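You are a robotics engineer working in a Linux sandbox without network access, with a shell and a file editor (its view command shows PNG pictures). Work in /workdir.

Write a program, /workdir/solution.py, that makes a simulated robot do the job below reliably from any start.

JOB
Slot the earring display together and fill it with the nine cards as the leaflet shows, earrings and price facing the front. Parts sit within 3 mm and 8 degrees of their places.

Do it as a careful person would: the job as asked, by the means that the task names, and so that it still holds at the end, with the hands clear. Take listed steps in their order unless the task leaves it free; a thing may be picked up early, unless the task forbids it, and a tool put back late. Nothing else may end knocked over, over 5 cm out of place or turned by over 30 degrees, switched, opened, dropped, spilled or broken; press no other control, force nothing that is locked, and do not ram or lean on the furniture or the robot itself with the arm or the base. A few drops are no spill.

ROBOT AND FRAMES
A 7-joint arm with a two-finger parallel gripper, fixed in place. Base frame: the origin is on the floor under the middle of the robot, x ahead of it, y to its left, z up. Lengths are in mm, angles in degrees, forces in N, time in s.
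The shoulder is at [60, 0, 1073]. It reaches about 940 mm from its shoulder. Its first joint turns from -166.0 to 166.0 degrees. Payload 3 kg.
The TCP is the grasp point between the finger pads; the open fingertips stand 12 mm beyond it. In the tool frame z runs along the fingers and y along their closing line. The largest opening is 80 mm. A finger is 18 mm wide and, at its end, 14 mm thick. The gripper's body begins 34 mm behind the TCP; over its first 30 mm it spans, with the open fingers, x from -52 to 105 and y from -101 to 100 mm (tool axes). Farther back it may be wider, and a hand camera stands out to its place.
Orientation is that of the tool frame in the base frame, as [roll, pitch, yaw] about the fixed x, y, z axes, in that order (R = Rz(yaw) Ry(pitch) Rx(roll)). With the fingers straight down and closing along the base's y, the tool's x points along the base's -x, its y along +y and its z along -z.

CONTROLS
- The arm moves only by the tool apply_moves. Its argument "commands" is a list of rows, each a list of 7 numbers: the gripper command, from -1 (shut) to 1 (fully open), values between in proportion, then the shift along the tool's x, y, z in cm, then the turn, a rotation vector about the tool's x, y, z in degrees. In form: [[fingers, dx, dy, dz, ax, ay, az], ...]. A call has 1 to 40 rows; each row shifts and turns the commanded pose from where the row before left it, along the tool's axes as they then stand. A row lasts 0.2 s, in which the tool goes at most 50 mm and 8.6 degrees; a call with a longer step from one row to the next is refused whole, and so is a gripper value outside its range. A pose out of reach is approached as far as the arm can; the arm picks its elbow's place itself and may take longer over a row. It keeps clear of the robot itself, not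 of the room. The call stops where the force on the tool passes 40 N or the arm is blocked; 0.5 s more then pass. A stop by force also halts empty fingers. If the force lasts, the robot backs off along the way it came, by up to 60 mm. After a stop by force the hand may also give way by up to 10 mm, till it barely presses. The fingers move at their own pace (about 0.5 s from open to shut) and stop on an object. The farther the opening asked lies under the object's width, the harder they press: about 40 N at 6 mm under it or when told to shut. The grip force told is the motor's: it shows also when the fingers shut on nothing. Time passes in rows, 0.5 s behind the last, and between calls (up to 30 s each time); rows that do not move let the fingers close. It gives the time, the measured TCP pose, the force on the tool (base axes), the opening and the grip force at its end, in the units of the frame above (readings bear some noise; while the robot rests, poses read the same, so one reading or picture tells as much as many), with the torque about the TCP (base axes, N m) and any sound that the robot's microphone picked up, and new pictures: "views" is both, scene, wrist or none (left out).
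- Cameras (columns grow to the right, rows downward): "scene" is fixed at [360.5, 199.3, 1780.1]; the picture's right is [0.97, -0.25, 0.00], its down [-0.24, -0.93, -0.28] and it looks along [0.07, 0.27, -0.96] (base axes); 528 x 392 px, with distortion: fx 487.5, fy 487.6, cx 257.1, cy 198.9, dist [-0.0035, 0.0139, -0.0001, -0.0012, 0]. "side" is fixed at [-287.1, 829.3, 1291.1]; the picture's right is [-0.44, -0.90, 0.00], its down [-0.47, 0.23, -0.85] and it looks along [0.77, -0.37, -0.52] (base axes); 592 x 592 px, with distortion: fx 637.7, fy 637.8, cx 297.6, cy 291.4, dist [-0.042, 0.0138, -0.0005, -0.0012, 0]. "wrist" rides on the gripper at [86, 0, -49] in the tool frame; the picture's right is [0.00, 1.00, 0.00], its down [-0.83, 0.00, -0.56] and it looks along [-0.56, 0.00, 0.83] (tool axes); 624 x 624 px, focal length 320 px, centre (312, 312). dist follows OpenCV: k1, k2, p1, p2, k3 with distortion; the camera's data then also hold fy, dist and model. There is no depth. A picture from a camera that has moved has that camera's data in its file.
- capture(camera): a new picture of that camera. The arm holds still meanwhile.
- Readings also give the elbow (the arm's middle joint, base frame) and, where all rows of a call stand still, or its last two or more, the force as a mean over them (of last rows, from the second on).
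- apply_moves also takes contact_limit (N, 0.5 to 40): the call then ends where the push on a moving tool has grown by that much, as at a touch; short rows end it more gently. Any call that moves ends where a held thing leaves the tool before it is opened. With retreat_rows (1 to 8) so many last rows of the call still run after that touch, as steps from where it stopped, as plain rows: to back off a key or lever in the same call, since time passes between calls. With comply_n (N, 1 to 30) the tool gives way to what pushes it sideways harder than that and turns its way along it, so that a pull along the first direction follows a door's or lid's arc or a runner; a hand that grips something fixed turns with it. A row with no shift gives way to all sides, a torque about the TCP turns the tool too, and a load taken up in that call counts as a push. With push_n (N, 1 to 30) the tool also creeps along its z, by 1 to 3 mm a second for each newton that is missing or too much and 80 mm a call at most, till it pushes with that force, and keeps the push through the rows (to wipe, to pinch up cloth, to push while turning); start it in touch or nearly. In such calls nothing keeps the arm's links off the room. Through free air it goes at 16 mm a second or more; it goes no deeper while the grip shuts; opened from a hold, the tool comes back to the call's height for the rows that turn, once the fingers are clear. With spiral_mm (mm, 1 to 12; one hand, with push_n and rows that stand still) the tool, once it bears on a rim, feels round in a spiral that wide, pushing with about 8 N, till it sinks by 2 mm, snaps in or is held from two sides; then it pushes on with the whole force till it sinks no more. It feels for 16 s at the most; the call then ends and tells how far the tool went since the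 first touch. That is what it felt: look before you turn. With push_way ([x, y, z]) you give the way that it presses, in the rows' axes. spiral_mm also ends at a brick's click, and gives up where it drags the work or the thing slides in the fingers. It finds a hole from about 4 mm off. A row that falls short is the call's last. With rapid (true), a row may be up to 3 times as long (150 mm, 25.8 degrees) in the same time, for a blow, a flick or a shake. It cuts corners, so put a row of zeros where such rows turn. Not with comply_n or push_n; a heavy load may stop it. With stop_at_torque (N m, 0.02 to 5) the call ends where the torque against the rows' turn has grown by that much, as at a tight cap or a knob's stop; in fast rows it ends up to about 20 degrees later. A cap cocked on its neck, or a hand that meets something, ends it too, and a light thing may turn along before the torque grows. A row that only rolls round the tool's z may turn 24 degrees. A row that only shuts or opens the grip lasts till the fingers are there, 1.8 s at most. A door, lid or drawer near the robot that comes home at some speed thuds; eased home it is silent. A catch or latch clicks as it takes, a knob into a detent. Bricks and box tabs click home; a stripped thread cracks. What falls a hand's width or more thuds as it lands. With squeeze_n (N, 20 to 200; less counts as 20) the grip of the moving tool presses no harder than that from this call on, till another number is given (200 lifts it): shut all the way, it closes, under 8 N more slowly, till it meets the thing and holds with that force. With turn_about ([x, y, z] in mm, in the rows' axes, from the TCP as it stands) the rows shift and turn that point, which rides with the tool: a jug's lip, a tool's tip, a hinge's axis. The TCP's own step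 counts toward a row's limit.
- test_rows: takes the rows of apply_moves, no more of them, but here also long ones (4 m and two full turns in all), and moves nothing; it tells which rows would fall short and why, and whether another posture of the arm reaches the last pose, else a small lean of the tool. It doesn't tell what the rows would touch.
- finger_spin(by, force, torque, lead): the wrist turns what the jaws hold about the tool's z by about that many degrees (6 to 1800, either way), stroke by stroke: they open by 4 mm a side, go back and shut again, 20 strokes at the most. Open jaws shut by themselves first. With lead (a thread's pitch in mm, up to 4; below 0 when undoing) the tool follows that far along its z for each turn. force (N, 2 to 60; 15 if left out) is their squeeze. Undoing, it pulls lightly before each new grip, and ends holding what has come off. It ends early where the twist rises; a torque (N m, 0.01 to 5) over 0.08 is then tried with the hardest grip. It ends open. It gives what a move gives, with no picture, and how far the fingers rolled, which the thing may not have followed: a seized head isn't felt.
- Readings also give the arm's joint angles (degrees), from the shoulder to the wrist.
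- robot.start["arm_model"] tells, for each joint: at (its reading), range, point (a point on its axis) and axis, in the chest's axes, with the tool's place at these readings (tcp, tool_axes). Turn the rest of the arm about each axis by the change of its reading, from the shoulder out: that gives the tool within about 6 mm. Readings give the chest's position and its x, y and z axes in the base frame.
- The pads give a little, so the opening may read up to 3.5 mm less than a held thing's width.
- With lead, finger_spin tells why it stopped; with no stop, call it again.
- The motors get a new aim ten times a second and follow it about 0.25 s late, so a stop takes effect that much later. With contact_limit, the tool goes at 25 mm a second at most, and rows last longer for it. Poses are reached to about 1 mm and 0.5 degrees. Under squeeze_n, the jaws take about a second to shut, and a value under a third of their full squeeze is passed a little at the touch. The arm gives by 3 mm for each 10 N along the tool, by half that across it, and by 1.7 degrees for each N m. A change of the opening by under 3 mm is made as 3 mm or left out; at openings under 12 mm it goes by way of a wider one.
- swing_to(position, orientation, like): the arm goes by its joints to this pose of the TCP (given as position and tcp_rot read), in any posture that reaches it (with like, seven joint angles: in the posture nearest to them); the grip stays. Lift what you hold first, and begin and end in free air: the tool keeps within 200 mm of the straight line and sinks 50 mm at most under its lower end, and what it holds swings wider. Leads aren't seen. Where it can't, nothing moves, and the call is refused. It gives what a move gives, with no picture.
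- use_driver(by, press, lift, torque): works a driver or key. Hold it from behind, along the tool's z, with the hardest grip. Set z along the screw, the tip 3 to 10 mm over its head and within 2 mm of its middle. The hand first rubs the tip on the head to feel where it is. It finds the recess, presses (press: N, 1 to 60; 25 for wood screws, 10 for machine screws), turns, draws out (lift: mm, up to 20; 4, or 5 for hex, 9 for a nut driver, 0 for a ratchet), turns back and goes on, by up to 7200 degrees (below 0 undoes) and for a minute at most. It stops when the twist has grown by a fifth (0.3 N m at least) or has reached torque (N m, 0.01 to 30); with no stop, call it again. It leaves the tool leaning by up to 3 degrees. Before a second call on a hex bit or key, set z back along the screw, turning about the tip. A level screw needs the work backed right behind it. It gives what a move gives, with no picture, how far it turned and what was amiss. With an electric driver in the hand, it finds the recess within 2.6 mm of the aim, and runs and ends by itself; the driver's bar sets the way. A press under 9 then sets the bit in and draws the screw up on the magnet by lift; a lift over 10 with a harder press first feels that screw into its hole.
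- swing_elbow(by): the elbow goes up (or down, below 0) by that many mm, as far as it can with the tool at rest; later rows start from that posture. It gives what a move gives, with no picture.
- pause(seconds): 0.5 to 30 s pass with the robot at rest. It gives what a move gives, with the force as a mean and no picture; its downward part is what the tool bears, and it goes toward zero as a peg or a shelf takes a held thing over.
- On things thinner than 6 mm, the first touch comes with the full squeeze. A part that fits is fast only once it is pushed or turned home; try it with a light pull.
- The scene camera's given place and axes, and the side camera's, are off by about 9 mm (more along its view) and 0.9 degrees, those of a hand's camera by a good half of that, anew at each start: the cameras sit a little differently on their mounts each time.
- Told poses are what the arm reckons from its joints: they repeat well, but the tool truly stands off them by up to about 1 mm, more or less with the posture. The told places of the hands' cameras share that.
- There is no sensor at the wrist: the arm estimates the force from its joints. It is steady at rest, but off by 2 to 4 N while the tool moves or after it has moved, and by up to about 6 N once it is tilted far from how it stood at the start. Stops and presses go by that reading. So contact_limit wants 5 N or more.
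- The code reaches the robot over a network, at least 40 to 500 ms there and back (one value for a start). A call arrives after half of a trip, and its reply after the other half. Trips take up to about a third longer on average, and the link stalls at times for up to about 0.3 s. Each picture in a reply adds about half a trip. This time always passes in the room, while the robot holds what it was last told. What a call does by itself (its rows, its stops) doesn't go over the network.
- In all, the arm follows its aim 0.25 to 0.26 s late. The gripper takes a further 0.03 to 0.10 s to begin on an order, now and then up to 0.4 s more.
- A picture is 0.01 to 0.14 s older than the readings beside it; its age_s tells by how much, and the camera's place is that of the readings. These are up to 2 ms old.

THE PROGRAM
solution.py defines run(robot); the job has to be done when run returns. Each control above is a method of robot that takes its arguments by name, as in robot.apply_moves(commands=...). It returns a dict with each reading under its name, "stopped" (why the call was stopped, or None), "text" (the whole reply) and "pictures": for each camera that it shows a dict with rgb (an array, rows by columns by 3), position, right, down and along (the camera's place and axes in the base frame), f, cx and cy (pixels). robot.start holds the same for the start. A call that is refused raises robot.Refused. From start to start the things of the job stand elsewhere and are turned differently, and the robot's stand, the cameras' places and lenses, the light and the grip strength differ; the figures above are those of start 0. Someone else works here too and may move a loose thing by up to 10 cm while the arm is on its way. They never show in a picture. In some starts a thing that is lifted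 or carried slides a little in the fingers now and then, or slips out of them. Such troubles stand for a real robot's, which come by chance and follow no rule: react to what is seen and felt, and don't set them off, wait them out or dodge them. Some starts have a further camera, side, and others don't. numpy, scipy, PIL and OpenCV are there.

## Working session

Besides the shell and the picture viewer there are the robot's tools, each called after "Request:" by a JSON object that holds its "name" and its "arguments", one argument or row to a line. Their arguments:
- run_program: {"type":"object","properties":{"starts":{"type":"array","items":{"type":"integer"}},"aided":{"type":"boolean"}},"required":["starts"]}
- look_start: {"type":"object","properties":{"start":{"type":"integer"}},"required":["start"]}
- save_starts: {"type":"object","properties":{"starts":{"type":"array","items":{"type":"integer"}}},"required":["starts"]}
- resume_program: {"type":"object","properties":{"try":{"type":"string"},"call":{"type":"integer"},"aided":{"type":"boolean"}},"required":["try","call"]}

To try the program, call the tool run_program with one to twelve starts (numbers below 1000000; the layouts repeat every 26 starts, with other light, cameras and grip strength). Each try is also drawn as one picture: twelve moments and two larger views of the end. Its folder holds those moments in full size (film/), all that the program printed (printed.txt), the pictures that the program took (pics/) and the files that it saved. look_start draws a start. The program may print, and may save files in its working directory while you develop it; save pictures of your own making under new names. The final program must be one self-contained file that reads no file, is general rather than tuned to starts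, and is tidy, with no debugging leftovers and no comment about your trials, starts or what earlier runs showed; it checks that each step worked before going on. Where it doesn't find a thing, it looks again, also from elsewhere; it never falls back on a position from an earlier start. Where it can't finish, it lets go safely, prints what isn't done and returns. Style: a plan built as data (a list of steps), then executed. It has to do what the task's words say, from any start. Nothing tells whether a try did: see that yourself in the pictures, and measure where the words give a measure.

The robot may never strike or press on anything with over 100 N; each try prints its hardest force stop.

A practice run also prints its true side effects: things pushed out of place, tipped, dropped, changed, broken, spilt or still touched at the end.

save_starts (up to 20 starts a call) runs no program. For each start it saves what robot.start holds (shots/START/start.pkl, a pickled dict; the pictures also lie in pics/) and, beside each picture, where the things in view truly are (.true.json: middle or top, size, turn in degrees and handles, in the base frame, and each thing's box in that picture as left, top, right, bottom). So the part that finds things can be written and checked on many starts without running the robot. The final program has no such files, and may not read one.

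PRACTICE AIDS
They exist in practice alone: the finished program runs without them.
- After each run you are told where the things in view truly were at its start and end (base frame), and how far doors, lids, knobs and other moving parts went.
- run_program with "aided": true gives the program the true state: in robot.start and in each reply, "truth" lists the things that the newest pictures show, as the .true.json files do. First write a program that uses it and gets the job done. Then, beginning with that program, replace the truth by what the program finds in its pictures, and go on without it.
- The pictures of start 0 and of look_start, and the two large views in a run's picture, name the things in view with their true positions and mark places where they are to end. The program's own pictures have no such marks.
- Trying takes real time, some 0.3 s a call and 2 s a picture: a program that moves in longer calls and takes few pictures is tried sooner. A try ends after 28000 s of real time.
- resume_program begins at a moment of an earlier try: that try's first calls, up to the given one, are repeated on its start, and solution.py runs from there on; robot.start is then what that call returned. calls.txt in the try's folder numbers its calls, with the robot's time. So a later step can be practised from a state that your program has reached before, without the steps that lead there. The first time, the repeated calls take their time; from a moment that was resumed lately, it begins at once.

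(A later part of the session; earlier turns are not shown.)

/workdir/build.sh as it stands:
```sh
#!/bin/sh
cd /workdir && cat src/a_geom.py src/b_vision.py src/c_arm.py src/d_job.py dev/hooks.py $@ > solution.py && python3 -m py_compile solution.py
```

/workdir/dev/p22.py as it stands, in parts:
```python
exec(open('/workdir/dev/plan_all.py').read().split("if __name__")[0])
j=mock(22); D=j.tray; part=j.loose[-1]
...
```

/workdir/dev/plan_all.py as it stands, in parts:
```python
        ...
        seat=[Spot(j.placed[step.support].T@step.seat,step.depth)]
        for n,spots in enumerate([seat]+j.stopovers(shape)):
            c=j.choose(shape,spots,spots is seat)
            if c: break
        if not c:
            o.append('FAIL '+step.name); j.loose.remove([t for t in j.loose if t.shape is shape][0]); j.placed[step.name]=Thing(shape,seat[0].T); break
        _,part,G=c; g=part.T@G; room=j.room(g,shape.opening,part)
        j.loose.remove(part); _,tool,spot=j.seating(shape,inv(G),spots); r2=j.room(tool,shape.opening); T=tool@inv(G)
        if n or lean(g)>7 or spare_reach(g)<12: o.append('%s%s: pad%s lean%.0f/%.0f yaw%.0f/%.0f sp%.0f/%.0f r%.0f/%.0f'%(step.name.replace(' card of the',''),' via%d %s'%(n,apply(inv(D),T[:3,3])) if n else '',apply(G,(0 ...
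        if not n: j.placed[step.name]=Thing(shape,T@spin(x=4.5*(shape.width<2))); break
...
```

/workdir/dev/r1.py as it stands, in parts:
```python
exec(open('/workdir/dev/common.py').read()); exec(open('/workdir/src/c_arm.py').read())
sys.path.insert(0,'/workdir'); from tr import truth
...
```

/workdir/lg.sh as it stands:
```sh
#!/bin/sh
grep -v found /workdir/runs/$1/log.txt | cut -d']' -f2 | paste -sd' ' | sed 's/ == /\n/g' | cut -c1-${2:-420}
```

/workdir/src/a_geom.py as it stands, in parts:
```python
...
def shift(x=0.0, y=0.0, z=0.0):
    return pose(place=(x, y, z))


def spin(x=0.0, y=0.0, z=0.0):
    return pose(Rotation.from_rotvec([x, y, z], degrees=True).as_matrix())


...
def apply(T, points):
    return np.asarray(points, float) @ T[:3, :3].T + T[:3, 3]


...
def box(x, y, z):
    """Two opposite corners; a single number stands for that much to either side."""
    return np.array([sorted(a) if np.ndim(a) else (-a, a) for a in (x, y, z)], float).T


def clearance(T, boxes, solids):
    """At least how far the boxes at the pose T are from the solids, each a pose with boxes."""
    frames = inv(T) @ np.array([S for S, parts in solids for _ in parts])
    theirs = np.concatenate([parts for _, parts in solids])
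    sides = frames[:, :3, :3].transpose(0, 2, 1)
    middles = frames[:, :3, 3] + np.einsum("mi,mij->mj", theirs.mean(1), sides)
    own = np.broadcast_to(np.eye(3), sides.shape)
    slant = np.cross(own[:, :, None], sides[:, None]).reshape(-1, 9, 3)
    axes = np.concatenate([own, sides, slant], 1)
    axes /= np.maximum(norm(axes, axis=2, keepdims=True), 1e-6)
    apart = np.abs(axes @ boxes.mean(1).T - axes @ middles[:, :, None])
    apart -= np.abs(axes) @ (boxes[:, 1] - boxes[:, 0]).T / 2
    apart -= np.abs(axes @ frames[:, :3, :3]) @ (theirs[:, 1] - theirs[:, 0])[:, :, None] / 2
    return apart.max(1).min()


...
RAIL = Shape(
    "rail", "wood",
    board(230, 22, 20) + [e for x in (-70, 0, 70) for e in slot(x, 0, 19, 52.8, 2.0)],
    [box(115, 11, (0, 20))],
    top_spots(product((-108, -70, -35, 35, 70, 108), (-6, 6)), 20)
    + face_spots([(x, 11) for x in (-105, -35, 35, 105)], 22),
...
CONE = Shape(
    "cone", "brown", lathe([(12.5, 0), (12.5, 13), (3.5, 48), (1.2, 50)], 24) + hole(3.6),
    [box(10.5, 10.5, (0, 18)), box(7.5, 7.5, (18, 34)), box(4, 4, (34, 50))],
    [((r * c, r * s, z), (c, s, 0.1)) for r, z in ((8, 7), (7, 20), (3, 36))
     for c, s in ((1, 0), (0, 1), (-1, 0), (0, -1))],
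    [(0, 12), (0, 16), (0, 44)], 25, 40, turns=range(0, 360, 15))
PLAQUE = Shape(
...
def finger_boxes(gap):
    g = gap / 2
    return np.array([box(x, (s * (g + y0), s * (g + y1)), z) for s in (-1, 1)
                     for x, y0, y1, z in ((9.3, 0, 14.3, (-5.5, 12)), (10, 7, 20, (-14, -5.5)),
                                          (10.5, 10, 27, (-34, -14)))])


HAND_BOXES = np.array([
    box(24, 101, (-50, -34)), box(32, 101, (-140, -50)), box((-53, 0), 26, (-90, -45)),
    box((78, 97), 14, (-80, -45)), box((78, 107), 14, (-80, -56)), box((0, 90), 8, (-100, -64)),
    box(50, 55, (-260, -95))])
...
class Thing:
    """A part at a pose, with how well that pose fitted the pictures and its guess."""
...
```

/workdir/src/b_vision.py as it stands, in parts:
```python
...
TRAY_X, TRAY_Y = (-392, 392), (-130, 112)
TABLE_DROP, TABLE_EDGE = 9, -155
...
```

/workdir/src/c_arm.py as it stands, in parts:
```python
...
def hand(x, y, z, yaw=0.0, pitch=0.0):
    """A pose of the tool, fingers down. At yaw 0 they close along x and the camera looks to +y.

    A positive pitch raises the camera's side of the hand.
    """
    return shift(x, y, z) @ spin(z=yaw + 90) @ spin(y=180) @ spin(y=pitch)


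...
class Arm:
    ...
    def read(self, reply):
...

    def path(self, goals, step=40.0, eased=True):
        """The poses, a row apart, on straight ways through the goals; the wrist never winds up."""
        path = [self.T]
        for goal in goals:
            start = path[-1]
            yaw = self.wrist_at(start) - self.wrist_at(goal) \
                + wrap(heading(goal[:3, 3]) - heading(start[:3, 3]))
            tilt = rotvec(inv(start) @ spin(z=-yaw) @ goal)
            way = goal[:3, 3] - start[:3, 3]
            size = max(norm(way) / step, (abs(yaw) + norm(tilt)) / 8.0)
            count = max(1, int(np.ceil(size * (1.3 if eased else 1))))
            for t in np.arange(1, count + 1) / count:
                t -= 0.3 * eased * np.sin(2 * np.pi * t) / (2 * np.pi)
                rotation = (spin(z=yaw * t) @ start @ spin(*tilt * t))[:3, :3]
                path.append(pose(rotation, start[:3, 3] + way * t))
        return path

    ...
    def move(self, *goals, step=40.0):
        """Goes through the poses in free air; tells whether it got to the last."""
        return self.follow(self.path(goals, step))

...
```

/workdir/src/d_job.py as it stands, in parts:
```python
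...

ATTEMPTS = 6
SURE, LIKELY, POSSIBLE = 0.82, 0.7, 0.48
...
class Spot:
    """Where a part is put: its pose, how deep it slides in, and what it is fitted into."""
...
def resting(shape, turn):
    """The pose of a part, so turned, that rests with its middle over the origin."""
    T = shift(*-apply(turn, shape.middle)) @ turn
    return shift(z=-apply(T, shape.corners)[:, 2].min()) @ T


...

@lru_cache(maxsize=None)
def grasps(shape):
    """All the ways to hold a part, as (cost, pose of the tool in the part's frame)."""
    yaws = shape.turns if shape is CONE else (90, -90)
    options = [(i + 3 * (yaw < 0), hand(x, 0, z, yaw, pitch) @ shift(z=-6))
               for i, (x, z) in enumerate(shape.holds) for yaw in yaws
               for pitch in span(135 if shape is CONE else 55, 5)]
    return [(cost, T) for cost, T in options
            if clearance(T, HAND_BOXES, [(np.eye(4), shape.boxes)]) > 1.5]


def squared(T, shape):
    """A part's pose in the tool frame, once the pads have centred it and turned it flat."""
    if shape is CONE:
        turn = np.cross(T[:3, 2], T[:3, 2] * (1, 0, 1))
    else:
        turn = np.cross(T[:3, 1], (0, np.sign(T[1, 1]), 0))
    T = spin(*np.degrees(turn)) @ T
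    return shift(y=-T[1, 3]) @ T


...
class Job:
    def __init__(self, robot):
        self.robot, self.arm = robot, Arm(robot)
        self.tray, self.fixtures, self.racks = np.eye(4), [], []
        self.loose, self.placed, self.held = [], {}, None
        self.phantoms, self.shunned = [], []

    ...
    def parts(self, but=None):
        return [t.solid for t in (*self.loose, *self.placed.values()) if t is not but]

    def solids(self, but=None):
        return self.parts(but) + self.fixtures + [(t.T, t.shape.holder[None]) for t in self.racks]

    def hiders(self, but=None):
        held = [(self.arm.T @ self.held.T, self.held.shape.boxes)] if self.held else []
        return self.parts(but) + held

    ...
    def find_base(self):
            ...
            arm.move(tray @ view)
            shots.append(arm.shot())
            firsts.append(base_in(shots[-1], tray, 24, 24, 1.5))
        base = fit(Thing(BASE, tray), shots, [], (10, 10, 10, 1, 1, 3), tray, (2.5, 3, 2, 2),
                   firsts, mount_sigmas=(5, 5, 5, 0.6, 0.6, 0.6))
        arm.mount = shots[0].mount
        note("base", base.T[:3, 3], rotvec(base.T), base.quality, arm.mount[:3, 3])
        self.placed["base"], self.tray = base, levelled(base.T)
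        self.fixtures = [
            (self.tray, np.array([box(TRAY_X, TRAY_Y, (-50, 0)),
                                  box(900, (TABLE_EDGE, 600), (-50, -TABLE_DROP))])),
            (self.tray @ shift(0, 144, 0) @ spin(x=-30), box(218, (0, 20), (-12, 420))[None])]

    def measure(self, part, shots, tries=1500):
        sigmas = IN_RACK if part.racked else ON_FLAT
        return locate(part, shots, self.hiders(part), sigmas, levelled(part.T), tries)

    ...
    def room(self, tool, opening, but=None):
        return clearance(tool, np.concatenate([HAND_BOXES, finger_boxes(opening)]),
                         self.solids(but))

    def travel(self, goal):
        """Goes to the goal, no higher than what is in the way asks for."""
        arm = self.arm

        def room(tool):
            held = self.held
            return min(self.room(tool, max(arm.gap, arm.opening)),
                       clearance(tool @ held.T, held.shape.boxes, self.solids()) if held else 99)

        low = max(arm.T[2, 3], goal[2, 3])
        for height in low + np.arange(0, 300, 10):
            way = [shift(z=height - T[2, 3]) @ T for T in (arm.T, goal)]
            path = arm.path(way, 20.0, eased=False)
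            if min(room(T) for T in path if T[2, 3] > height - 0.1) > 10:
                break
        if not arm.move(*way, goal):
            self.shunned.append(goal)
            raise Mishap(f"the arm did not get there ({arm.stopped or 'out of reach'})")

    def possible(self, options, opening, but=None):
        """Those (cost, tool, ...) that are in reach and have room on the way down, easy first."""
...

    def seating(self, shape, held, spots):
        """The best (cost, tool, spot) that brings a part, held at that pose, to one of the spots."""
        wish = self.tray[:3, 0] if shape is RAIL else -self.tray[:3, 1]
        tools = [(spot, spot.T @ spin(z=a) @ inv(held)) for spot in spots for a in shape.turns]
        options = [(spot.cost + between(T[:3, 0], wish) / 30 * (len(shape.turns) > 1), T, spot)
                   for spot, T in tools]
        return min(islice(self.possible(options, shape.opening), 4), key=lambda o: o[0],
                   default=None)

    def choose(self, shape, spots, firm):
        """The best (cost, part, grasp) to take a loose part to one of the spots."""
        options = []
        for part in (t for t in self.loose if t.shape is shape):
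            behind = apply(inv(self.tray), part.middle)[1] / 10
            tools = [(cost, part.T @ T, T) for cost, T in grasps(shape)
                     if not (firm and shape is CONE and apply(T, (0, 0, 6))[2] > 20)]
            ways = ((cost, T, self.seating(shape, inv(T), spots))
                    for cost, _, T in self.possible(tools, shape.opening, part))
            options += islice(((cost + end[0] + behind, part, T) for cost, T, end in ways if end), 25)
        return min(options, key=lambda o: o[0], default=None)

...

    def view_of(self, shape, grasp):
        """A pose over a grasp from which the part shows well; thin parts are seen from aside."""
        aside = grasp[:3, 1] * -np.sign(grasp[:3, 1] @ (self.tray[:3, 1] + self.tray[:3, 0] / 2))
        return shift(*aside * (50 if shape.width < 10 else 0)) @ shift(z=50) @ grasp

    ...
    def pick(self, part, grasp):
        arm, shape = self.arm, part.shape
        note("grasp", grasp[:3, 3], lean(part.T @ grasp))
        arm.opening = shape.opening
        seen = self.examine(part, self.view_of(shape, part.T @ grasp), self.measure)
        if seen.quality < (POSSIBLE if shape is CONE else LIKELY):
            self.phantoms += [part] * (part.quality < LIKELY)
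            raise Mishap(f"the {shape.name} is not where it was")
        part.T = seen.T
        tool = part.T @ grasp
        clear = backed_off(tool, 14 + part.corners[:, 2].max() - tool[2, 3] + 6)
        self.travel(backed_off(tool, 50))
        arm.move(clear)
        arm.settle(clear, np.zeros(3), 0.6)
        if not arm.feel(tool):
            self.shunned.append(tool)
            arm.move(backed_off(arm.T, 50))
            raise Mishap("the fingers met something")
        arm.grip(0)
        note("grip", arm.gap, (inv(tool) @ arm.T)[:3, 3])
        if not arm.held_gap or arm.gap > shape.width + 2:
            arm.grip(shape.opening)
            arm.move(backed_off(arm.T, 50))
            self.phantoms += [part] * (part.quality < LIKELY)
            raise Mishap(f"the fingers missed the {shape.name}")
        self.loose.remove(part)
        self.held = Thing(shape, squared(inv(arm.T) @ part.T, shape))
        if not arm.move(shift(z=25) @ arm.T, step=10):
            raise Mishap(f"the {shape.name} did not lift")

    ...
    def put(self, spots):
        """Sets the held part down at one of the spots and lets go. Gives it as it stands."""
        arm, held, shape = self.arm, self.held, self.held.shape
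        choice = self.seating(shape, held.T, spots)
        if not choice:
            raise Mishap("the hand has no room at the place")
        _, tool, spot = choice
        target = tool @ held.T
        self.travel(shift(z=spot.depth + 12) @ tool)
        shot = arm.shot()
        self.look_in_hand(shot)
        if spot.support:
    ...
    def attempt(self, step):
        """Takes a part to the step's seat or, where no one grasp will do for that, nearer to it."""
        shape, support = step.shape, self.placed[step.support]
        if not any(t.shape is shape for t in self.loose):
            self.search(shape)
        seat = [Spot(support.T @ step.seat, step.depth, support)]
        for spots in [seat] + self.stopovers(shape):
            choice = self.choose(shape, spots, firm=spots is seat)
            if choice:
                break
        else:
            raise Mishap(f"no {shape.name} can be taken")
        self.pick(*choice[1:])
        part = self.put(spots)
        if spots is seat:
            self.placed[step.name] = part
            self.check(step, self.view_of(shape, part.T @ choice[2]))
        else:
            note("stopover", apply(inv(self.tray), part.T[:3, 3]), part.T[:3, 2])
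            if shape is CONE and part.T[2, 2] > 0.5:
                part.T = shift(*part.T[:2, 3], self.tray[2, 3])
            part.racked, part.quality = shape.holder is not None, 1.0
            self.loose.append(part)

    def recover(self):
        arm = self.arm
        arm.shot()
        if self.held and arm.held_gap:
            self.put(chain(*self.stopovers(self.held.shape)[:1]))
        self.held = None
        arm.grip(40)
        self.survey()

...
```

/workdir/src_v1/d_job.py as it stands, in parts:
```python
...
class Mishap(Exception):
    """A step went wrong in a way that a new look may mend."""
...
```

```bash
cd /workdir && python3 - <<'E'
p='src/a_geom.py'; s=open(p).read()
s=s.replace('''    axes /= np.maximum(norm(axes, axis=2, keepdims=True), 1e-6)
''','''    length = norm(axes, axis=2, keepdims=True)
    axes = np.where(length > 1e-6, axes / np.maximum(length, 1e-6), (0, 0, 1))
''')
s=s.replace("[(0, 12), (0, 16), (0, 44)]","[(0, 12), (0, 16)]")
open(p,'w').write(s)
p='src/d_job.py'; s=open(p).read()
old=s[s.index("@lru_cache"):s.index("def squared")]
s=s.replace(old,'''@lru_cache(maxsize=None)
def grasps(shape, firm):
    """The ways to hold a part, as (cost, pose of the tool in the part's frame).

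    A cone may also be taken by its tip, which does for carrying but is not firm.
    """
    pads = [(i, hand(x, 0, z, 90, pitch)) for i, (x, z) in enumerate(shape.holds)
            for pitch in span(135 if shape is CONE else 55, 5)]
    if shape is CONE and not firm:
        pads += [(8 + abs(roll) / 4, hand(0, 0, 47, 90, pitch) @ spin(x=roll))
                 for pitch in span(30, 5) for roll in (0, -8, 8)]
    turns = [(0, a) for a in range(0, 360, 8)] if shape is CONE else [(0, 0), (3, 180)]
    tools = [(cost + more, shift(T[0, 3]) @ spin(z=a) @ shift(-T[0, 3]) @ T @ shift(z=-6))
             for cost, T in pads for more, a in turns]
    return [(cost, T) for cost, T in tools
            if clearance(T, HAND_BOXES, [(np.eye(4), shape.boxes)]) > 1.5]


''')
s=s.replace('''        self.tray, self.fixtures, self.racks = np.eye(4), [], []
''','''        self.tray, self.racks = np.eye(4), []
''')
old=s[s.index("    def solids("):s.index("    def hiders")]
s=s.replace(old,'''    def obstacles(self, but=None):
        return self.parts(but) + [(t.T, t.shape.holder[None]) for t in self.racks] \\
            + [(self.tray @ LEAFLET_POSE, LEAFLET)]

    def solids(self, but=None):
        return self.obstacles(but) + [(self.tray, GROUND)]

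''')
old=s[s.index("        self.fixtures = ["):s.index("\n    def measure")]
s=s.replace(old,'')
s=s.replace('''ATTEMPTS = 6''','''# The tray and the table, the other goods that may lie on it, and the board with the leaflet.
GROUND = np.array([box(TRAY_X, TRAY_Y, (-50, 0)), box(900, (TABLE_EDGE, 600), (-50, -TABLE_DROP))])
GOODS = np.array([box((430 * s, 900 * s), (TABLE_EDGE, 600), (-50, 30)) for s in (-1, 1)])
LEAFLET_POSE, LEAFLET = shift(0, 144, 0) @ spin(x=-30), box(218, (0, 20), (-12, 420))[None]

ATTEMPTS = 6''')
old=s[s.index("        return clearance(tool, np.concatenate([HAND"):s.index("\n    def travel")]
s=s.replace(old,'''        return min(clearance(tool, HAND_BOXES, self.solids(but) + [(self.tray, GOODS)]),
                   clearance(tool, finger_boxes(opening), self.solids(but)))
''')
old=s[s.index("        low = max(arm.T"):s.index("        if not arm.move(*way")]
s=s.replace(old,'''        for height in min(arm.T[2, 3], goal[2, 3]) + np.arange(0, 400, 10):
            way = [shift(z=max(0, height - T[2, 3])) @ T for T in (arm.T, goal)]
            if all(room(T) > 10 for T in arm.path(way[1:], 20.0, False, start=way[0])):
                break
''')
old=s[s.index("    def choose("):s.index("    def view_of")]
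s=s.replace(old,'''    def choose(self, parts, spots):
        """The best (cost, part, grasp) to take one of the parts to one of the spots."""
        options = []
        for part in parts if spots else ():
            shape, behind = part.shape, apply(inv(self.tray), part.middle)[1] / 10
            tools = [(cost, part.T @ T, T) for cost, T in grasps(shape, spots[0].depth > 0)]
            ways = ((cost, T, self.seating(shape, inv(T), spots))
                    for cost, _, T in self.possible(tools, shape.opening, part))
            options += islice(((cost + end[0] + behind, part, T) for cost, T, end in ways if end), 25)
        return min(options, key=lambda o: o[0], default=None)

    def stopovers(self, shape):
        """Lists of spots where a part may be put down to be taken anew, the most useful first.

        A part goes back into an empty rack, or onto a free place of the mat. A cone is stood up
        there, leaning no more than lets it fall upright, or else laid so that it can be stood up.
        """
        if shape.holder is not None:
            yield [Spot(rack.T, 10, cost=norm(rack.T[:2, 3]) / 20) for rack in self.racks
                   if rack.shape is shape
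                   and all(norm(t.T[:3, 3] - rack.T[:3, 3]) > 15 for t in self.loose)]
            return
        places = [self.tray @ shift(x, y, 0) for x in span(285, 15) for y in (-95, -70, -45, 0)]
        here = max(places, key=lambda T: min(clearance(T, shape.boxes, self.obstacles()), 110)
                   - norm(T[:2, 3]) / 20)
        if shape is not CONE:
            yield [Spot(here)]
            return
        standing = [Spot(here @ resting(CONE, spin(z=a) @ spin(y=tilt)), cost=tilt / 4)
                    for tilt in (0, 12, 24) for a in (range(0, 360, 90) if tilt else [0])]
        yield standing
        lying = [here @ resting(CONE, spin(z=a) @ spin(y=104.4)) for a in range(0, 360, 90)]
        ways = [(T, self.choose([Thing(CONE, T)], standing)) for T in lying]
        yield [Spot(T, cost=way[0]) for T, way in ways if way]

''')
s=s.replace('''        for spots in [seat] + self.stopovers(shape):
            choice = self.choose(shape, spots, firm=spots is seat)''','''        for spots in chain([seat], self.stopovers(shape)):
            choice = self.choose([t for t in self.loose if t.shape is shape], spots)''')
s=s.replace("self.put(chain(*self.stopovers(self.held.shape)[:1]))","self.put(next(self.stopovers(self.held.shape)))")
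open(p,'w').write(s)
p='src/c_arm.py'; s=open(p).read()
s=s.replace("step=40.0, eased=True):","step=40.0, eased=True, start=None):").replace("        path = [self.T]\n","        path = [self.T if start is None else start]\n")
open(p,'w').write(s)
p='dev/plan_all.py'; s=open(p).read()
import re
s=re.sub(r"    j.fixtures=.*\n","",s)
s=s.replace("enumerate([seat]+j.stopovers(shape))","enumerate(chain([seat],j.stopovers(shape)))").replace("j.choose(shape,spots,spots is seat)","j.choose([t for t in j.loose if t.shape is shape],spots)")
s=s.replace("' via%d %s'%(n,apply(inv(D),T[:3,3]))","' via%d %s %s'%(n,apply(inv(D),T[:3,3]),(inv(D)@T)[:3,2])")
open(p,'w').write(s)
E
python3 dev/plan_all.py 3 10 13 22 25 & python3 dev/plan_all.py 15 17 18 23 11 > /tmp/o2; wait; cat /tmp/o2
```

```text
3 8s right side via1 [-275.   50.    0.] [-0.  0.  1.]: pad[44. 78.] lean25/25 yaw90/90 sp7/50 r7/10
     right cone: pad[ 0. 16.] lean15/15 yaw-14/1 sp211/240 r3/8
     black top row: pad[ 0. 67.] lean7/5 yaw90/90 sp18/60 r46/23
10 14s right cone via2 [-255.  -119.2   15.3] [ 0.   1.  -0.2]: pad[ 0. 12.] lean11/6 yaw-85/-1 sp75/316 r3/3
     FAIL right cone
13 6s right side: pad[30. 68.] lean10/10 yaw90/180 sp14/99 r7/37
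22 7s right cone via1 [-255.  -95.    0.] [-0.  0.  1.]: pad[ 0. 47.] lean21/21 yaw141/6 sp12/92 r3/34
     black top row: pad[ 0. 67.] lean7/5 yaw90/90 sp19/85 r46/23
25 14s right cone via2 [-255.   -70.8   15.3] [-0.  -1.  -0.2]: pad[ 0. 12.] lean1/1 yaw88/0 sp158/207 r6/6
     right cone via1 [-185.2  -95.     2.6] [ 0.2 -0.   1. ]: pad[ 0. 16.] lean44/48 yaw0/75 sp283/113 r1/5
15 7s right side: pad[44. 78.] lean10/10 yaw90/180 sp7/33 r12/35
     black top row: pad[-20.  66.] lean11/10 yaw90/90 sp13/62 r44/23
17 16s right cone via2 [-255.   -70.8   15.3] [-0.  -1.  -0.2]: pad[ 0. 12.] lean1/1 yaw101/0 sp104/233 r6/6
     FAIL right cone
18 14s right cone via2 [-255.   -70.8   15.3] [-0.  -1.  -0.2]: pad[ 0. 12.] lean1/1 yaw92/0 sp67/165 r6/6
     right cone via1 [-190.2  -95.     5.1] [0.4 0.  0.9]: pad[ 0. 12.] lean39/41 yaw0/90 sp240/128 r2/5
23 15s right cone via2 [-255.  -119.2   15.3] [ 0.   1.  -0.2]: pad[ 0. 12.] lean11/11 yaw-89/-1 sp10/287 r2/2
     FAIL right cone
     black top row: pad[-20.  66.] lean11/10 yaw90/90 sp18/126 r44/23
11 7s black middle row: pad[-20.  66.] lean11/10 yaw90/90 sp17/119 r18/13
     pink top row: pad[ 0. 67.] lean7/5 yaw90/90 sp18/75 r21/23
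     teal top row: pad[-20.  66.] lean16/15 yaw90/90 sp9/74 r17/12
     black top row: pad[-20.  66.] lean45/45 yaw90/90 sp2/61 r32/23
```

```bash
cd /workdir && python3 - <<'E'
p='src/d_job.py'; s=open(p).read()
s=s.replace("def seating(self, shape, held, spots):","def seating(self, part, held, spots):")
s=s.replace('''        wish = self.tray[:3, 0] if shape is RAIL''','''        shape = part.shape
        wish = self.tray[:3, 0] if shape is RAIL''')
s=s.replace("islice(self.possible(options, shape.opening), 4)","islice(self.possible(options, shape.opening, part), 4)")
s=s.replace("self.seating(shape, inv(T), spots))","self.seating(part, inv(T), spots))")
s=s.replace("self.seating(shape, held.T, spots)","self.seating(held, held.T, spots)")
old=s[s.index("    def choose("):s.index("    def stopovers")]
s=s.replace(old,'''    def way(self, part, spots):
        """The best (cost, grasp) to take the part to one of the spots, if there is any."""
        tools = [(cost, part.T @ T, T)
                 for cost, T in grasps(part.shape, all(spot.depth for spot in spots))]
        ways = ((cost, T, self.seating(part, inv(T), spots))
                for cost, _, T in self.possible(tools, part.shape.opening, part))
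        return min(islice(((cost + end[0], T) for cost, T, end in ways if end), 40),
                   key=lambda o: o[0], default=None)

    def choose(self, shape, seat):
        """A part, a grasp and the spots it goes to: the seat if one grasp will do, else a stopover."""
        parts = [t for t in self.loose if t.shape is shape]
        ways = [(part, self.way(part, seat)) for part in parts]
        ways = [(way[0] + apply(inv(self.tray), part.middle)[1] / 10, part, way[1], seat)
                for part, way in ways if way]
        if ways:
            return min(ways, key=lambda o: o[0])[1:]
        for part in parts:
            for spots in self.stopovers(part):
                way = self.way(part, spots)
                if way:
                    return part, way[1], spots
        raise Mishap(f"no {shape.name} can be taken")

''')
s=s.replace("def stopovers(self, shape):","def stopovers(self, part):")
s=s.replace('''        if shape.holder is not None:
            yield''','''        shape = part.shape
        if shape.holder is not None:
            yield''')
s=s.replace("shape.boxes, self.obstacles()), 110)","shape.boxes, self.obstacles(part)), 110)")
s=s.replace("self.choose([Thing(CONE, T)], standing)","self.way(Thing(CONE, T), standing)")
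old=s[s.index("        for spots in chain([seat]"):s.index("        part = self.put(spots)")]
s=s.replace(old,'''        part, grasp, spots = self.choose(shape, seat)
        self.pick(part, grasp)
''')
s=s.replace("part.T @ choice[2]","part.T @ grasp").replace("self.stopovers(self.held.shape)","self.stopovers(self.held)")
open(p,'w').write(s)
p='dev/plan_all.py'; s=open(p).read()
old=s[s.index("        for n,spots in"):s.index("            o.append('FAIL")]
s=s.replace(old,'''        try: part,G,spots=j.choose(shape,seat); n=spots is not seat
        except Mishap:
''')
s=s.replace("_,part,G=c; ","").replace("j.seating(shape,","j.seating(part,")
open(p,'w').write(s)
E
python3 dev/plan_all.py 10 22 25 & python3 dev/plan_all.py 17 18 23 > /tmp/o2; wait; cat /tmp/o2
```

```text
10 16s right cone via1 [-255.  -119.2   15.3] [ 0.   1.  -0.2]: pad[ 0. 12.] lean11/6 yaw-85/-1 sp75/316 r3/3
     right cone via1 [-255.   -84.8    5.1] [-0.  -0.4  0.9]: pad[ 0. 12.] lean29/51 yaw-180/0 sp223/129 r3/5
22 9s right cone via1 [-255.  -95.    0.] [-0.  0.  1.]: pad[ 0. 47.] lean21/21 yaw141/6 sp12/92 r3/34
     black top row: pad[ 0. 67.] lean7/5 yaw90/90 sp19/85 r46/23
25 17s right cone via1 [-255.   -70.8   15.3] [-0.  -1.  -0.2]: pad[ 0. 12.] lean1/1 yaw88/0 sp158/207 r6/6
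     right cone via1 [-255.   -84.8    5.1] [-0.  -0.4  0.9]: pad[ 0. 12.] lean29/51 yaw0/0 sp269/46 r3/5
17 17s right cone via1 [-255.   -70.8   15.3] [-0.  -1.  -0.2]: pad[ 0. 12.] lean1/1 yaw101/0 sp104/233 r6/6
     right cone via1 [-255.   -84.8    5.1] [-0.  -0.4  0.9]: pad[ 0. 12.] lean29/51 yaw0/0 sp296/65 r3/5
18 17s right cone via1 [-255.   -70.8   15.3] [-0.  -1.  -0.2]: pad[ 0. 12.] lean1/1 yaw92/0 sp67/165 r6/6
     right cone via1 [-265.2  -95.     5.1] [0.4 0.  0.9]: pad[ 0. 12.] lean29/51 yaw0/90 sp230/54 r3/5
23 16s right cone via1 [-255.  -119.2   15.3] [ 0.   1.  -0.2]: pad[ 0. 12.] lean11/11 yaw-89/-1 sp10/287 r2/2
     right cone via1 [-255.   -84.8    5.1] [-0.  -0.4  0.9]: pad[ 0. 12.] lean29/51 yaw-180/0 sp146/47 r3/5
     black top row: pad[-20.  66.] lean11/10 yaw90/90 sp18/126 r44/23
```

```bash
cd /workdir && ./build.sh
```

```text
(no output)
```

Request:
{"name": "run_program", "arguments": {
  "starts": [10,17,22,3,2,11],
  "aided": true
}}

```text
start 10: the program ran to its end; ended at 791 s after 293 calls; force stops 0; side effects: none; picture: runs/013_start10/film.png
truly, at the start (base frame, mm): stepped side middle [288.0, 578.0, 805.0], turned -135.0 degrees; stepped side middle [320.0, 610.0, 805.0], turned -135.0 degrees; slotted rail middle [192.0, 477.0, 769.0], turned -44.0 degrees; pink display card middle [582.0, 202.0, 795.0], turned -45.0 degrees; teal display card middle [636.0, 148.0, 795.0], turned -45.0 degrees; black display card middle [689.0, 95.0, 795.0], turned -45.0 degrees; slotted rail middle [223.0, 509.0, 769.0], turned -46.0 degrees; teal display card middle [671.0, 183.0, 795.0], turned -45.0 degrees; black display card middle [725.0, 130.0, 795.0], turned -45.0 degrees; pink display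 card middle [618.0, 237.0, 795.0], turned -45.0 degrees; slotted rail middle [255.0, 541.0, 769.0], turned -45.0 degrees; black display card middle [760.0, 165.0, 795.0], turned -45.0 degrees; pink display card middle [653.0, 272.0, 795.0], turned -45.0 degrees; teal display card middle [707.0, 219.0, 795.0], turned -45.0 degrees; price plaque middle [603.0, 115.0, 776.0], turned -45.0 degrees; ring cone middle [817.0, 88.0, 763.0], turned -129.0 degrees
truly, at the end (base frame, mm): stepped side middle [394.0, 423.0, 809.0], turned -45.0 degrees; stepped side middle [522.0, 296.0, 809.0], turned -45.0 degrees; slotted rail middle [429.0, 329.0, 794.0], turned -45.0 degrees; pink display card middle [582.0, 201.0, 795.0], turned -45.0 degrees; teal display card middle [635.0, 148.0, 795.0], turned -45.0 degrees; black display card middle [689.0, 94.0, 795.0], turned -45.0 degrees; slotted rail middle [457.0, 358.0, 824.0], turned -45.0 degrees; teal display card middle [671.0, 183.0, 795.0], turned -45.0 degrees; black display card middle [724.0, 129.0, 795.0], turned -45.0 degrees; pink display card middle [617.0, 236.0, 795.0], turned -45.0 degrees; slotted rail middle [485.0, 387.0, 854.0], turned -45.0 degrees; black display card middle [759.0, 165.0, 795.0], turned -45.0 degrees; pink display card middle [653.0, 272.0, 795.0], turned -45.0 degrees; teal display card middle [706.0, 218.0, 795.0], turned -45.0 degrees; price plaque middle [603.0, 115.0, 776.0], turned -45.0 degrees; ring cone middle [200.0, 460.0, 768.0], turned 19.0 degrees
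right cone: the arm did not get there (out of reach)
right cone: no cone can be taken
right cone: the arm did not get there (out of reach)
right cone: the arm did not get there (out of reach)
right cone: the arm did not get there (out of reach)

start 17: the program ran to its end; ended at 1017 s after 689 calls; force stops 0; side effects: ed card22 is still touched; picture: runs/013_start17/film.png
truly, at the start (base frame, mm): stepped side middle [288.0, 649.0, 805.0], turned -135.0 degrees; stepped side middle [320.0, 681.0, 805.0], turned -135.0 degrees; slotted rail middle [192.0, 548.0, 769.0], turned -44.0 degrees; pink display card middle [582.0, 272.0, 795.0], turned -45.0 degrees; teal display card middle [636.0, 219.0, 795.0], turned -45.0 degrees; black display card middle [689.0, 165.0, 795.0], turned -45.0 degrees; slotted rail middle [223.0, 580.0, 769.0], turned -46.0 degrees; teal display card middle [671.0, 254.0, 795.0], turned -45.0 degrees; black display card middle [725.0, 201.0, 795.0], turned -45.0 degrees; pink display card middle [618.0, 308.0, 795.0], turned -45.0 degrees; slotted rail middle [255.0, 612.0, 769.0], turned -45.0 degrees; black display card middle [760.0, 236.0, 795.0], turned -45.0 degrees; pink display card middle [653.0, 343.0, 795.0], turned -45.0 degrees; teal display card middle [707.0, 290.0, 795.0], turned -45.0 degrees; price plaque middle [603.0, 186.0, 776.0], turned -45.0 degrees; ring cone middle [398.0, 305.0, 784.0], turned -19.0 degrees
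truly, at the end (base frame, mm): stepped side middle [393.0, 492.0, 809.0], turned -45.0 degrees; stepped side middle [519.0, 364.0, 809.0], turned -45.0 degrees; slotted rail middle [427.0, 398.0, 794.0], turned -45.0 degrees; pink display card middle [374.0, 445.0, 830.0], turned -45.0 degrees; teal display card middle [423.0, 395.0, 830.0], turned -45.0 degrees; black display card middle [473.0, 345.0, 830.0], turned -45.0 degrees; slotted rail middle [455.0, 427.0, 824.0], turned -45.0 degrees; teal display card middle [403.0, 473.0, 860.0], turned -45.0 degrees; black display card middle [453.0, 423.0, 860.0], turned -45.0 degrees; pink display card middle [501.0, 374.0, 860.0], turned -45.0 degrees; slotted rail middle [483.0, 455.0, 854.0], turned -45.0 degrees; black display card middle [755.0, 230.0, 795.0], turned -46.0 degrees; pink display card middle [480.0, 452.0, 890.0], turned -45.0 degrees; teal display card middle [634.0, 221.0, 809.0], turned -46.0 degrees; price plaque middle [397.0, 369.0, 780.0], turned -45.0 degrees; ring cone middle [327.0, 444.0, 798.0], turned 14.0 degrees
front rail: the rail does not go in
black card of the front row: the black card is not where it was
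black card of the middle row: the part slipped out of the fingers
black card of the middle row: the black card does not go in
teal card of the top row: the teal card does not go in
gave up: the teal card does not go in

start 22: the program ran to its end; ended at 482 s after 204 calls; force stops 0; side effects: none; picture: runs/013_start22/film.png
truly, at the start (base frame, mm): stepped side middle [763.0, 305.0, 805.0], turned 180.0 degrees; stepped side middle [808.0, 305.0, 805.0], turned 180.0 degrees; slotted rail middle [623.0, 302.0, 769.0], turned -89.0 degrees; pink display card middle [704.0, -169.0, 795.0], turned -90.0 degrees; teal display card middle [704.0, -245.0, 795.0], turned -90.0 degrees; black display card middle [704.0, -321.0, 795.0], turned -90.0 degrees; slotted rail middle [668.0, 302.0, 769.0], turned -91.0 degrees; teal display card middle [754.0, -245.0, 795.0], turned -90.0 degrees; black display card middle [754.0, -321.0, 795.0], turned -90.0 degrees; pink display card middle [754.0, -169.0, 795.0], turned -90.0 degrees; slotted rail middle [713.0, 302.0, 769.0], turned -90.0 degrees; black display card middle [804.0, -321.0, 795.0], turned -90.0 degrees; pink display card middle [804.0, -169.0, 795.0], turned -90.0 degrees; teal display card middle [804.0, -245.0, 795.0], turned -90.0 degrees; price plaque middle [658.0, -245.0, 776.0], turned -90.0 degrees; ring cone middle [824.0, -385.0, 775.0], turned -131.0 degrees
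truly, at the end (base frame, mm): stepped side middle [728.0, 120.0, 809.0], turned -90.0 degrees; stepped side middle [728.0, -60.0, 809.0], turned -90.0 degrees; slotted rail middle [686.0, 30.0, 794.0], turned -90.0 degrees; pink display card middle [704.0, -169.0, 795.0], turned -90.0 degrees; teal display card middle [704.0, -245.0, 795.0], turned -90.0 degrees; black display card middle [704.0, -321.0, 795.0], turned -90.0 degrees; slotted rail middle [726.0, 30.0, 824.0], turned -90.0 degrees; teal display card middle [754.0, -245.0, 795.0], turned -90.0 degrees; black display card middle [754.0, -321.0, 795.0], turned -90.0 degrees; pink display card middle [754.0, -169.0, 795.0], turned -90.0 degrees; slotted rail middle [766.0, 30.0, 854.0], turned -90.0 degrees; black display card middle [804.0, -321.0, 795.0], turned -90.0 degrees; pink display card middle [804.0, -169.0, 795.0], turned -90.0 degrees; teal display card middle [804.0, -245.0, 795.0], turned -90.0 degrees; price plaque middle [658.0, -245.0, 776.0], turned -90.0 degrees; ring cone middle [824.0, -385.0, 775.0], turned -131.0 degrees
left cone: the cone is not where it was
left cone: the cone is not where it was
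left cone: the cone is not where it was
left cone: the cone is not where it was
left cone: the cone is not where it was
left cone: the cone is not where it was

start 3: the program ran to its end; ended at 193 s after 129 calls; force stops 0; side effects: ed cheek1 is still touched; picture: runs/013_start3/film.png
truly, at the start (base frame, mm): stepped side middle [324.0, 755.0, 805.0], turned -135.0 degrees; stepped side middle [356.0, 787.0, 805.0], turned -135.0 degrees; slotted rail middle [227.0, 654.0, 769.0], turned -44.0 degrees; pink display card middle [618.0, 378.0, 795.0], turned -45.0 degrees; teal display card middle [671.0, 325.0, 795.0], turned -45.0 degrees; black display card middle [725.0, 271.0, 795.0], turned -45.0 degrees; slotted rail middle [259.0, 686.0, 769.0], turned -46.0 degrees; teal display card middle [707.0, 360.0, 795.0], turned -45.0 degrees; black display card middle [760.0, 307.0, 795.0], turned -45.0 degrees; pink display card middle [653.0, 414.0, 795.0], turned -45.0 degrees; slotted rail middle [291.0, 718.0, 769.0], turned -45.0 degrees; black display card middle [795.0, 342.0, 795.0], turned -45.0 degrees; pink display card middle [689.0, 449.0, 795.0], turned -45.0 degrees; teal display card middle [742.0, 395.0, 795.0], turned -45.0 degrees; price plaque middle [639.0, 292.0, 776.0], turned -45.0 degrees; ring cone middle [575.0, 366.0, 784.0], turned -96.0 degrees
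truly, at the end (base frame, mm): stepped side middle [429.0, 599.0, 809.0], turned -45.0 degrees; stepped side middle [325.0, 762.0, 805.0], turned -135.0 degrees; slotted rail middle [226.0, 653.0, 769.0], turned -44.0 degrees; pink display card middle [617.0, 377.0, 795.0], turned -45.0 degrees; teal display card middle [670.0, 324.0, 795.0], turned -45.0 degrees; black display card middle [724.0, 270.0, 795.0], turned -45.0 degrees; slotted rail middle [258.0, 685.0, 769.0], turned -46.0 degrees; teal display card middle [705.0, 359.0, 795.0], turned -45.0 degrees; black display card middle [759.0, 306.0, 795.0], turned -45.0 degrees; pink display card middle [652.0, 413.0, 795.0], turned -45.0 degrees; slotted rail middle [290.0, 717.0, 769.0], turned -45.0 degrees; black display card middle [794.0, 341.0, 795.0], turned -45.0 degrees; pink display card middle [687.0, 448.0, 795.0], turned -45.0 degrees; teal display card middle [741.0, 395.0, 795.0], turned -45.0 degrees; price plaque middle [638.0, 292.0, 776.0], turned -45.0 degrees; ring cone middle [574.0, 365.0, 784.0], turned -96.0 degrees
right side: the side does not go in
gave up: the side does not go in

start 2: the program ran to its end; ended at 805 s after 447 calls; force stops 0; side effects: none; picture: runs/013_start2/film.png
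truly, at the start (base frame, mm): stepped side middle [289.0, 720.0, 805.0], turned -135.0 degrees; stepped side middle [320.0, 752.0, 805.0], turned -135.0 degrees; slotted rail middle [192.0, 619.0, 769.0], turned -44.0 degrees; pink display card middle [582.0, 343.0, 795.0], turned -45.0 degrees; teal display card middle [636.0, 289.0, 795.0], turned -45.0 degrees; black display card middle [689.0, 236.0, 795.0], turned -45.0 degrees; slotted rail middle [223.0, 651.0, 769.0], turned -46.0 degrees; teal display card middle [671.0, 325.0, 795.0], turned -45.0 degrees; black display card middle [725.0, 271.0, 795.0], turned -45.0 degrees; pink display card middle [618.0, 378.0, 795.0], turned -45.0 degrees; slotted rail middle [255.0, 682.0, 769.0], turned -45.0 degrees; black display card middle [760.0, 307.0, 795.0], turned -45.0 degrees; pink display card middle [653.0, 414.0, 795.0], turned -45.0 degrees; teal display card middle [707.0, 360.0, 795.0], turned -45.0 degrees; price plaque middle [603.0, 257.0, 776.0], turned -45.0 degrees; ring cone middle [582.0, 224.0, 784.0], turned -156.0 degrees
truly, at the end (base frame, mm): stepped side middle [394.0, 563.0, 809.0], turned -45.0 degrees; stepped side middle [521.0, 436.0, 809.0], turned -45.0 degrees; slotted rail middle [428.0, 470.0, 794.0], turned -45.0 degrees; pink display card middle [375.0, 516.0, 830.0], turned -45.0 degrees; teal display card middle [425.0, 466.0, 830.0], turned -45.0 degrees; black display card middle [475.0, 416.0, 830.0], turned -45.0 degrees; slotted rail middle [456.0, 497.0, 824.0], turned -45.0 degrees; teal display card middle [404.0, 543.0, 860.0], turned -45.0 degrees; black display card middle [453.0, 494.0, 860.0], turned -45.0 degrees; pink display card middle [502.0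, 445.0, 860.0], turned -45.0 degrees; slotted rail middle [484.0, 526.0, 854.0], turned -45.0 degrees; black display card middle [432.0, 572.0, 890.0], turned -45.0 degrees; pink display card middle [481.0, 522.0, 890.0], turned -45.0 degrees; teal display card middle [531.0, 473.0, 890.0], turned -45.0 degrees; price plaque middle [399.0, 441.0, 780.0], turned -45.0 degrees; ring cone middle [472.0, 369.0, 798.0], turned -129.0 degrees
middle rail: the part slipped out of the fingers
left cone: the part slipped out of the fingers
left cone: the part slipped out of the fingers

start 11: the program ran to its end; ended at 639 s after 455 calls; force stops 0; side effects: none; picture: runs/013_start11/film.png
truly, at the start (base frame, mm): stepped side middle [430.0, 649.0, 805.0], turned -135.0 degrees; stepped side middle [462.0, 681.0, 805.0], turned -135.0 degrees; slotted rail middle [333.0, 548.0, 769.0], turned -44.0 degrees; pink display card middle [724.0, 272.0, 795.0], turned -45.0 degrees; teal display card middle [777.0, 219.0, 795.0], turned -45.0 degrees; black display card middle [831.0, 165.0, 795.0], turned -45.0 degrees; slotted rail middle [365.0, 580.0, 769.0], turned -46.0 degrees; teal display card middle [813.0, 254.0, 795.0], turned -45.0 degrees; black display card middle [866.0, 201.0, 795.0], turned -45.0 degrees; pink display card middle [759.0, 308.0, 795.0], turned -45.0 degrees; slotted rail middle [397.0, 612.0, 769.0], turned -45.0 degrees; black display card middle [901.0, 236.0, 795.0], turned -45.0 degrees; pink display card middle [795.0, 343.0, 795.0], turned -45.0 degrees; teal display card middle [848.0, 289.0, 795.0], turned -45.0 degrees; price plaque middle [745.0, 186.0, 776.0], turned -45.0 degrees; ring cone middle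 [734.0, 151.0, 784.0], turned 175.0 degrees
truly, at the end (base frame, mm): stepped side middle [536.0, 493.0, 809.0], turned -45.0 degrees; stepped side middle [663.0, 365.0, 809.0], turned -45.0 degrees; slotted rail middle [570.0, 399.0, 794.0], turned -45.0 degrees; pink display card middle [517.0, 446.0, 830.0], turned -45.0 degrees; teal display card middle [567.0, 396.0, 830.0], turned -45.0 degrees; black display card middle [616.0, 347.0, 830.0], turned -45.0 degrees; slotted rail middle [598.0, 428.0, 824.0], turned -45.0 degrees; teal display card middle [545.0, 474.0, 860.0], turned -45.0 degrees; black display card middle [595.0, 425.0, 860.0], turned -45.0 degrees; pink display card middle [645.0, 374.0, 860.0], turned -45.0 degrees; slotted rail middle [626.0, 456.0, 854.0], turned -45.0 degrees; black display card middle [573.0, 504.0, 890.0], turned -45.0 degrees; pink display card middle [623.0, 454.0, 890.0], turned -45.0 degrees; teal display card middle [672.0, 404.0, 890.0], turned -45.0 degrees; price plaque middle [540.0, 371.0, 780.0], turned -45.0 degrees; ring cone middle [614.0, 299.0, 798.0], turned -172.0 degrees
plaque: the plaque does not go in
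```

```bash
cd /workdir; ./lg.sh 013_start2 900 | sed -n 1,9p; grep -n "slip\|left the\|leaves\|sound" runs/013_start2/replies.txt | cut -c1-420 | head
```

```text
 base (447.1 490.3 759.6) (0.2 -0.0 -44.8) 0.94 (5.0 3.5 -6.3) 
left side  grasp (30.0 -0.0 74.0) 0.06  look (-274.8 50.4 0.2) (0.2 0.0 0.2) 0.85  grip 6.10 (-0.9 -1.3 -0.1)  in hand (-0.5 -0.2 -2.3) (0.1 -1.0 -0.1) 0.95  support (0.3 0.3 0.0) (-0.0 0.1 -0.0) 1.00  in (0.0 0.0) True (0.7 0.3 1.8) (0.2 0.4 -0.0)  look (-90.2 15.1 3.5) (-0.1 -0.0 0.0) 0.92  check (-0.1 0.4 -0.8) (-0.1 -0.0 0.0) 0.92 
right side  grasp (30.0 -0.0 74.0) 0.12  look (-274.7 95.7 -0.0) (0.2 0.0 -0.1) 0.89  grip 6.10 (-0.2 -0.0 1.0)  in hand (0.5 0.3 0.3) (-0.3 0.1 -0.6) 0.92  support (0.2 0.1 0.0) (-0.1 -0.1 0.1) 0.96  in (0.0 0.0) True (0.4 -0.6 -0.5) (-0.1 -0.0 -0.0)  look (89.9 15.3 3.5) (0.2 -0.1 -0.3) 0.92  check (0.1 0.3 -0.6) (0.2 -0.1 -0.3) 0.92 
front rail  grasp (0.0 -0.0 16.0) 0.03  look (-271.9 -89.2 0.5) (0.0 -0.2 -0.0) 0.99  grip 21.80 (0.1 0.0 -0.3)  in hand (1.6 0.6 0.2) (0.0 -0.6 -0.2) 0.76  support (-0.2 0.0 0.1) (-0.0 -0.0 0.0) 0.98  in (0.0 0.0) False (0.4 0.1 2.7) (0.2 0.1 0.2)  look (0.5 -26.7 25.1) (0.2 -0.1 0.1) 0.99  check (0.7 0.3 0.1) (0.2 -0.1 0.1) 0.99 
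middle rail  grasp (0.0 -0.0 16.0) 0.02  look (-272.2 -44.6 0.4) (0.1 -0.3 0.0) 1.00  grip 21.80 (0.8 -0.0 0.0)     reply: stopped in row 4: the held thing left the tool; the commanded pose is now the measured one [  MISHAP the part slipped out of the fingers  grasp (0.0 -0.0 16.0) 0.04  look (-272.0 -45.3 0.5) (0.1 -0.2 0.0) 0.99  grip 21.80 (-0.2 0.8 0.1)  in hand (1.0 0.8 0.9) (0.0 -0.1 -0.1) 0.79  support (-0.1 -0.1 -0.1) (-0.0 -0.0 0.0) 0.98  in (0.0 0.0) True (0.8 0.1 -0.5) (0.1 -0.1 0.1)  look (0.0 13.2 55.3) (-0.0 -0.1 0.1) 0.98  check (0.1 0.5 0.4) (-0.0 -0.1 0.1) 0.98 
top rail  grasp (0.0 -0.0 16.0) 0.11  look (-271.9 0.7 0.5) (0.0 -0.2 -0.0) 0.99  grip 21.80 (0.7 0.4 0.0)  in hand (3.0 0.5 0.5) (0.1 -0.1 0.2) 0.79  support (0.1 0.2 -0.1) (-0.0 -0.0 0.0) 0.97  in (0.0 0.0) False (0.1 0.7 5.0) (0.0 -0.1 -0.1)  in (1.5 0.0) True (1.6 -0.0 -0.2) (0.1 -0.1 -0.1)  look (-0.0 53.0 85.0) (0.2 -0.1 0.0) 0.99  check (-0.1 0.0 0.0) (0.2 -0.1 0.0) 0.99 
left cone  grasp (-0.0 -0.0 18.0) 0.04  look (282.7 -93.6 -0.2) (0.3 -0.1 0.9) 1.00  grip 23.80 (-0.1 -0.5 0.9)     reply: stopped in row 4: the held thing left the tool; the commanded pose is now the measured one [  MISHAP the part slipped out of the fingers  grasp (-0.0 -0.0 18.0) 0.06  look (259.5 -91.8 -0.2) (0.3 -0.0 1.0) 0.97  grip 23.80 (0.0 0.6 0.2)     reply: stopped in row 13: the held thing left the tool; the commanded pose is now the measured one [  MISHAP the part slipped out of the fingers  grasp (0.1 -1.6 21.8) 14.98  look (382.0 -44.4 -0.5) (0.1 -0.0 0.2) 0.98  grip 23.80 (0.1 -0.6 -0.3)  in hand (-0.0 0.2 -0.3) (-0.1 -0.6 0.0) 1.00  support (-0.5 0.1 0.1) (-0.1 -0.0 0.0) 0.71  in (0.0 0.0) True (0.4 0.3 -0.6) (0.2 -0.2 -0.0)  look (-102.4 -66.0 13.7) (0.0 -0.1 0.0) 0.96  check (0.1 0.1 -0.3) (0.0 -0.1 0.0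) 0.96 
right cone  search (450.0 -50.0) 4 (427.3 11.7 0.0) 0.42  search (450.0 60.0) 4 (426.2 96.8 3.6) 0.36  search (270.0 -30.0) 4 (258.1 -141.0 4.2) 0.29  search (-270.0 -30.0) 4 (-195.2 -138.2 -0.2) 0.32  search (0.0 -60.0) 4 (-39.2 -69.9 38.4) 0.97  grasp (-0.0 -0.0 22.0) 0.19  look (-39.2 -69.8 13.4) (-0.1 0.0 0.1) 0.95  grip 23.80 (-0.3 -0.7 -0.1)  in hand (-0.5 0.4 -0.1) (0.1 0.8 -0.0) 0.98  support (-0.4 -0.4 -0.2) (-0.0 -0.1 0.0) 0.97  in (0.0 0.0) True (0.4 0.8 -0.4) (0.2 -0.1 0.0)  look (101.8 -66.4 13.6) (0.5 0.1 -0.0) 0.95  check (0.2 -0.0 -0.1) (0.5 0.1 -0.0) 0.95 
plaque  grasp (0.0 -0.0 40.0) 0.25  look (274.9 -55.2 0.1) (1.2 0.0 0.0) 1.00  grip 2.90 (0.1 -0.1 -0.0)  in hand (-0.5 0.9 0.5) (-0.3 -0.2 -0.1) 1.00  support (-0.6 -0.1 0.0) (-0.0 -0.0 0.0) 1.00  in (0.0 0.0) True (0.4 0.4 -0.2) (-0.1 -0.0 0.1)  look (0.1 -67.8 3.7) (0.4 0.1 0.1) 1.00  check (0.7 0.3 -0.1) (0.4 0.1 0.1) 1.00 
61:c79 t: 148.3 | position: [223.2, 650.0, 800.9] | tcp_rot: [-179.8, -0.4, -46.0] | wrist_force: [-0.9, 0.9, 0.0] | ft_torque: [0.03, -0.05, -0.36] | finger_gap: 0.0 | grasp_force: 25.6 | joint angles: [55.7, 45.3, 22.6, 97.2, -24.6, 42.5, -43.3] | elbow: [190.0, 248.1, 1241.0] | joints allow a turn about the tool's z of: [200.0, -180.0] | chest position: [0.0, 0.1, 1073.0] | chest axes: [[1.0, 0.0, 0.0], [0.0, 1.0,
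108:c136 t: 249.4 | position: [537.6, 275.1, 831.5] | tcp_rot: [-179.6, 0.5, -145.4] | wrist_force: [-0.3, 2.3, 1.1] | ft_torque: [-0.04, -0.11, -0.35] | finger_gap: 0.0 | grasp_force: 26.1 | joint angles: [32.5, 23.2, -2.3, 127.3, 1.2, 29.1, -5.3] | elbow: [231.1, 104.1, 1331.1] | joints allow a turn about the tool's z of: [160.0, -240.0] | chest position: [0.0, 0.2, 1073.0] | chest axes: [[1.0, -0.0003, 0.0], [0.00
117:c148 t: 278.5 | position: [336.1, 508.4, 833.3] | tcp_rot: [180.0, 0.1, -134.2] | wrist_force: [1.0, -0.2, 1.0] | ft_torque: [0.24, 0.11, -0.13] | finger_gap: 0.0 | grasp_force: 25.9 | joint angles: [55.8, 26.5, 5.5, 121.0, -4.7, 32.6, 18.9] | elbow: [174.2, 181.9, 1319.1] | joints allow a turn about the tool's z of: [140.0, -260.0] | chest position: [0.0, 0.1, 1073.0] | chest axes: [[1.0, -0.0001, 0.0], [0.0001,
```

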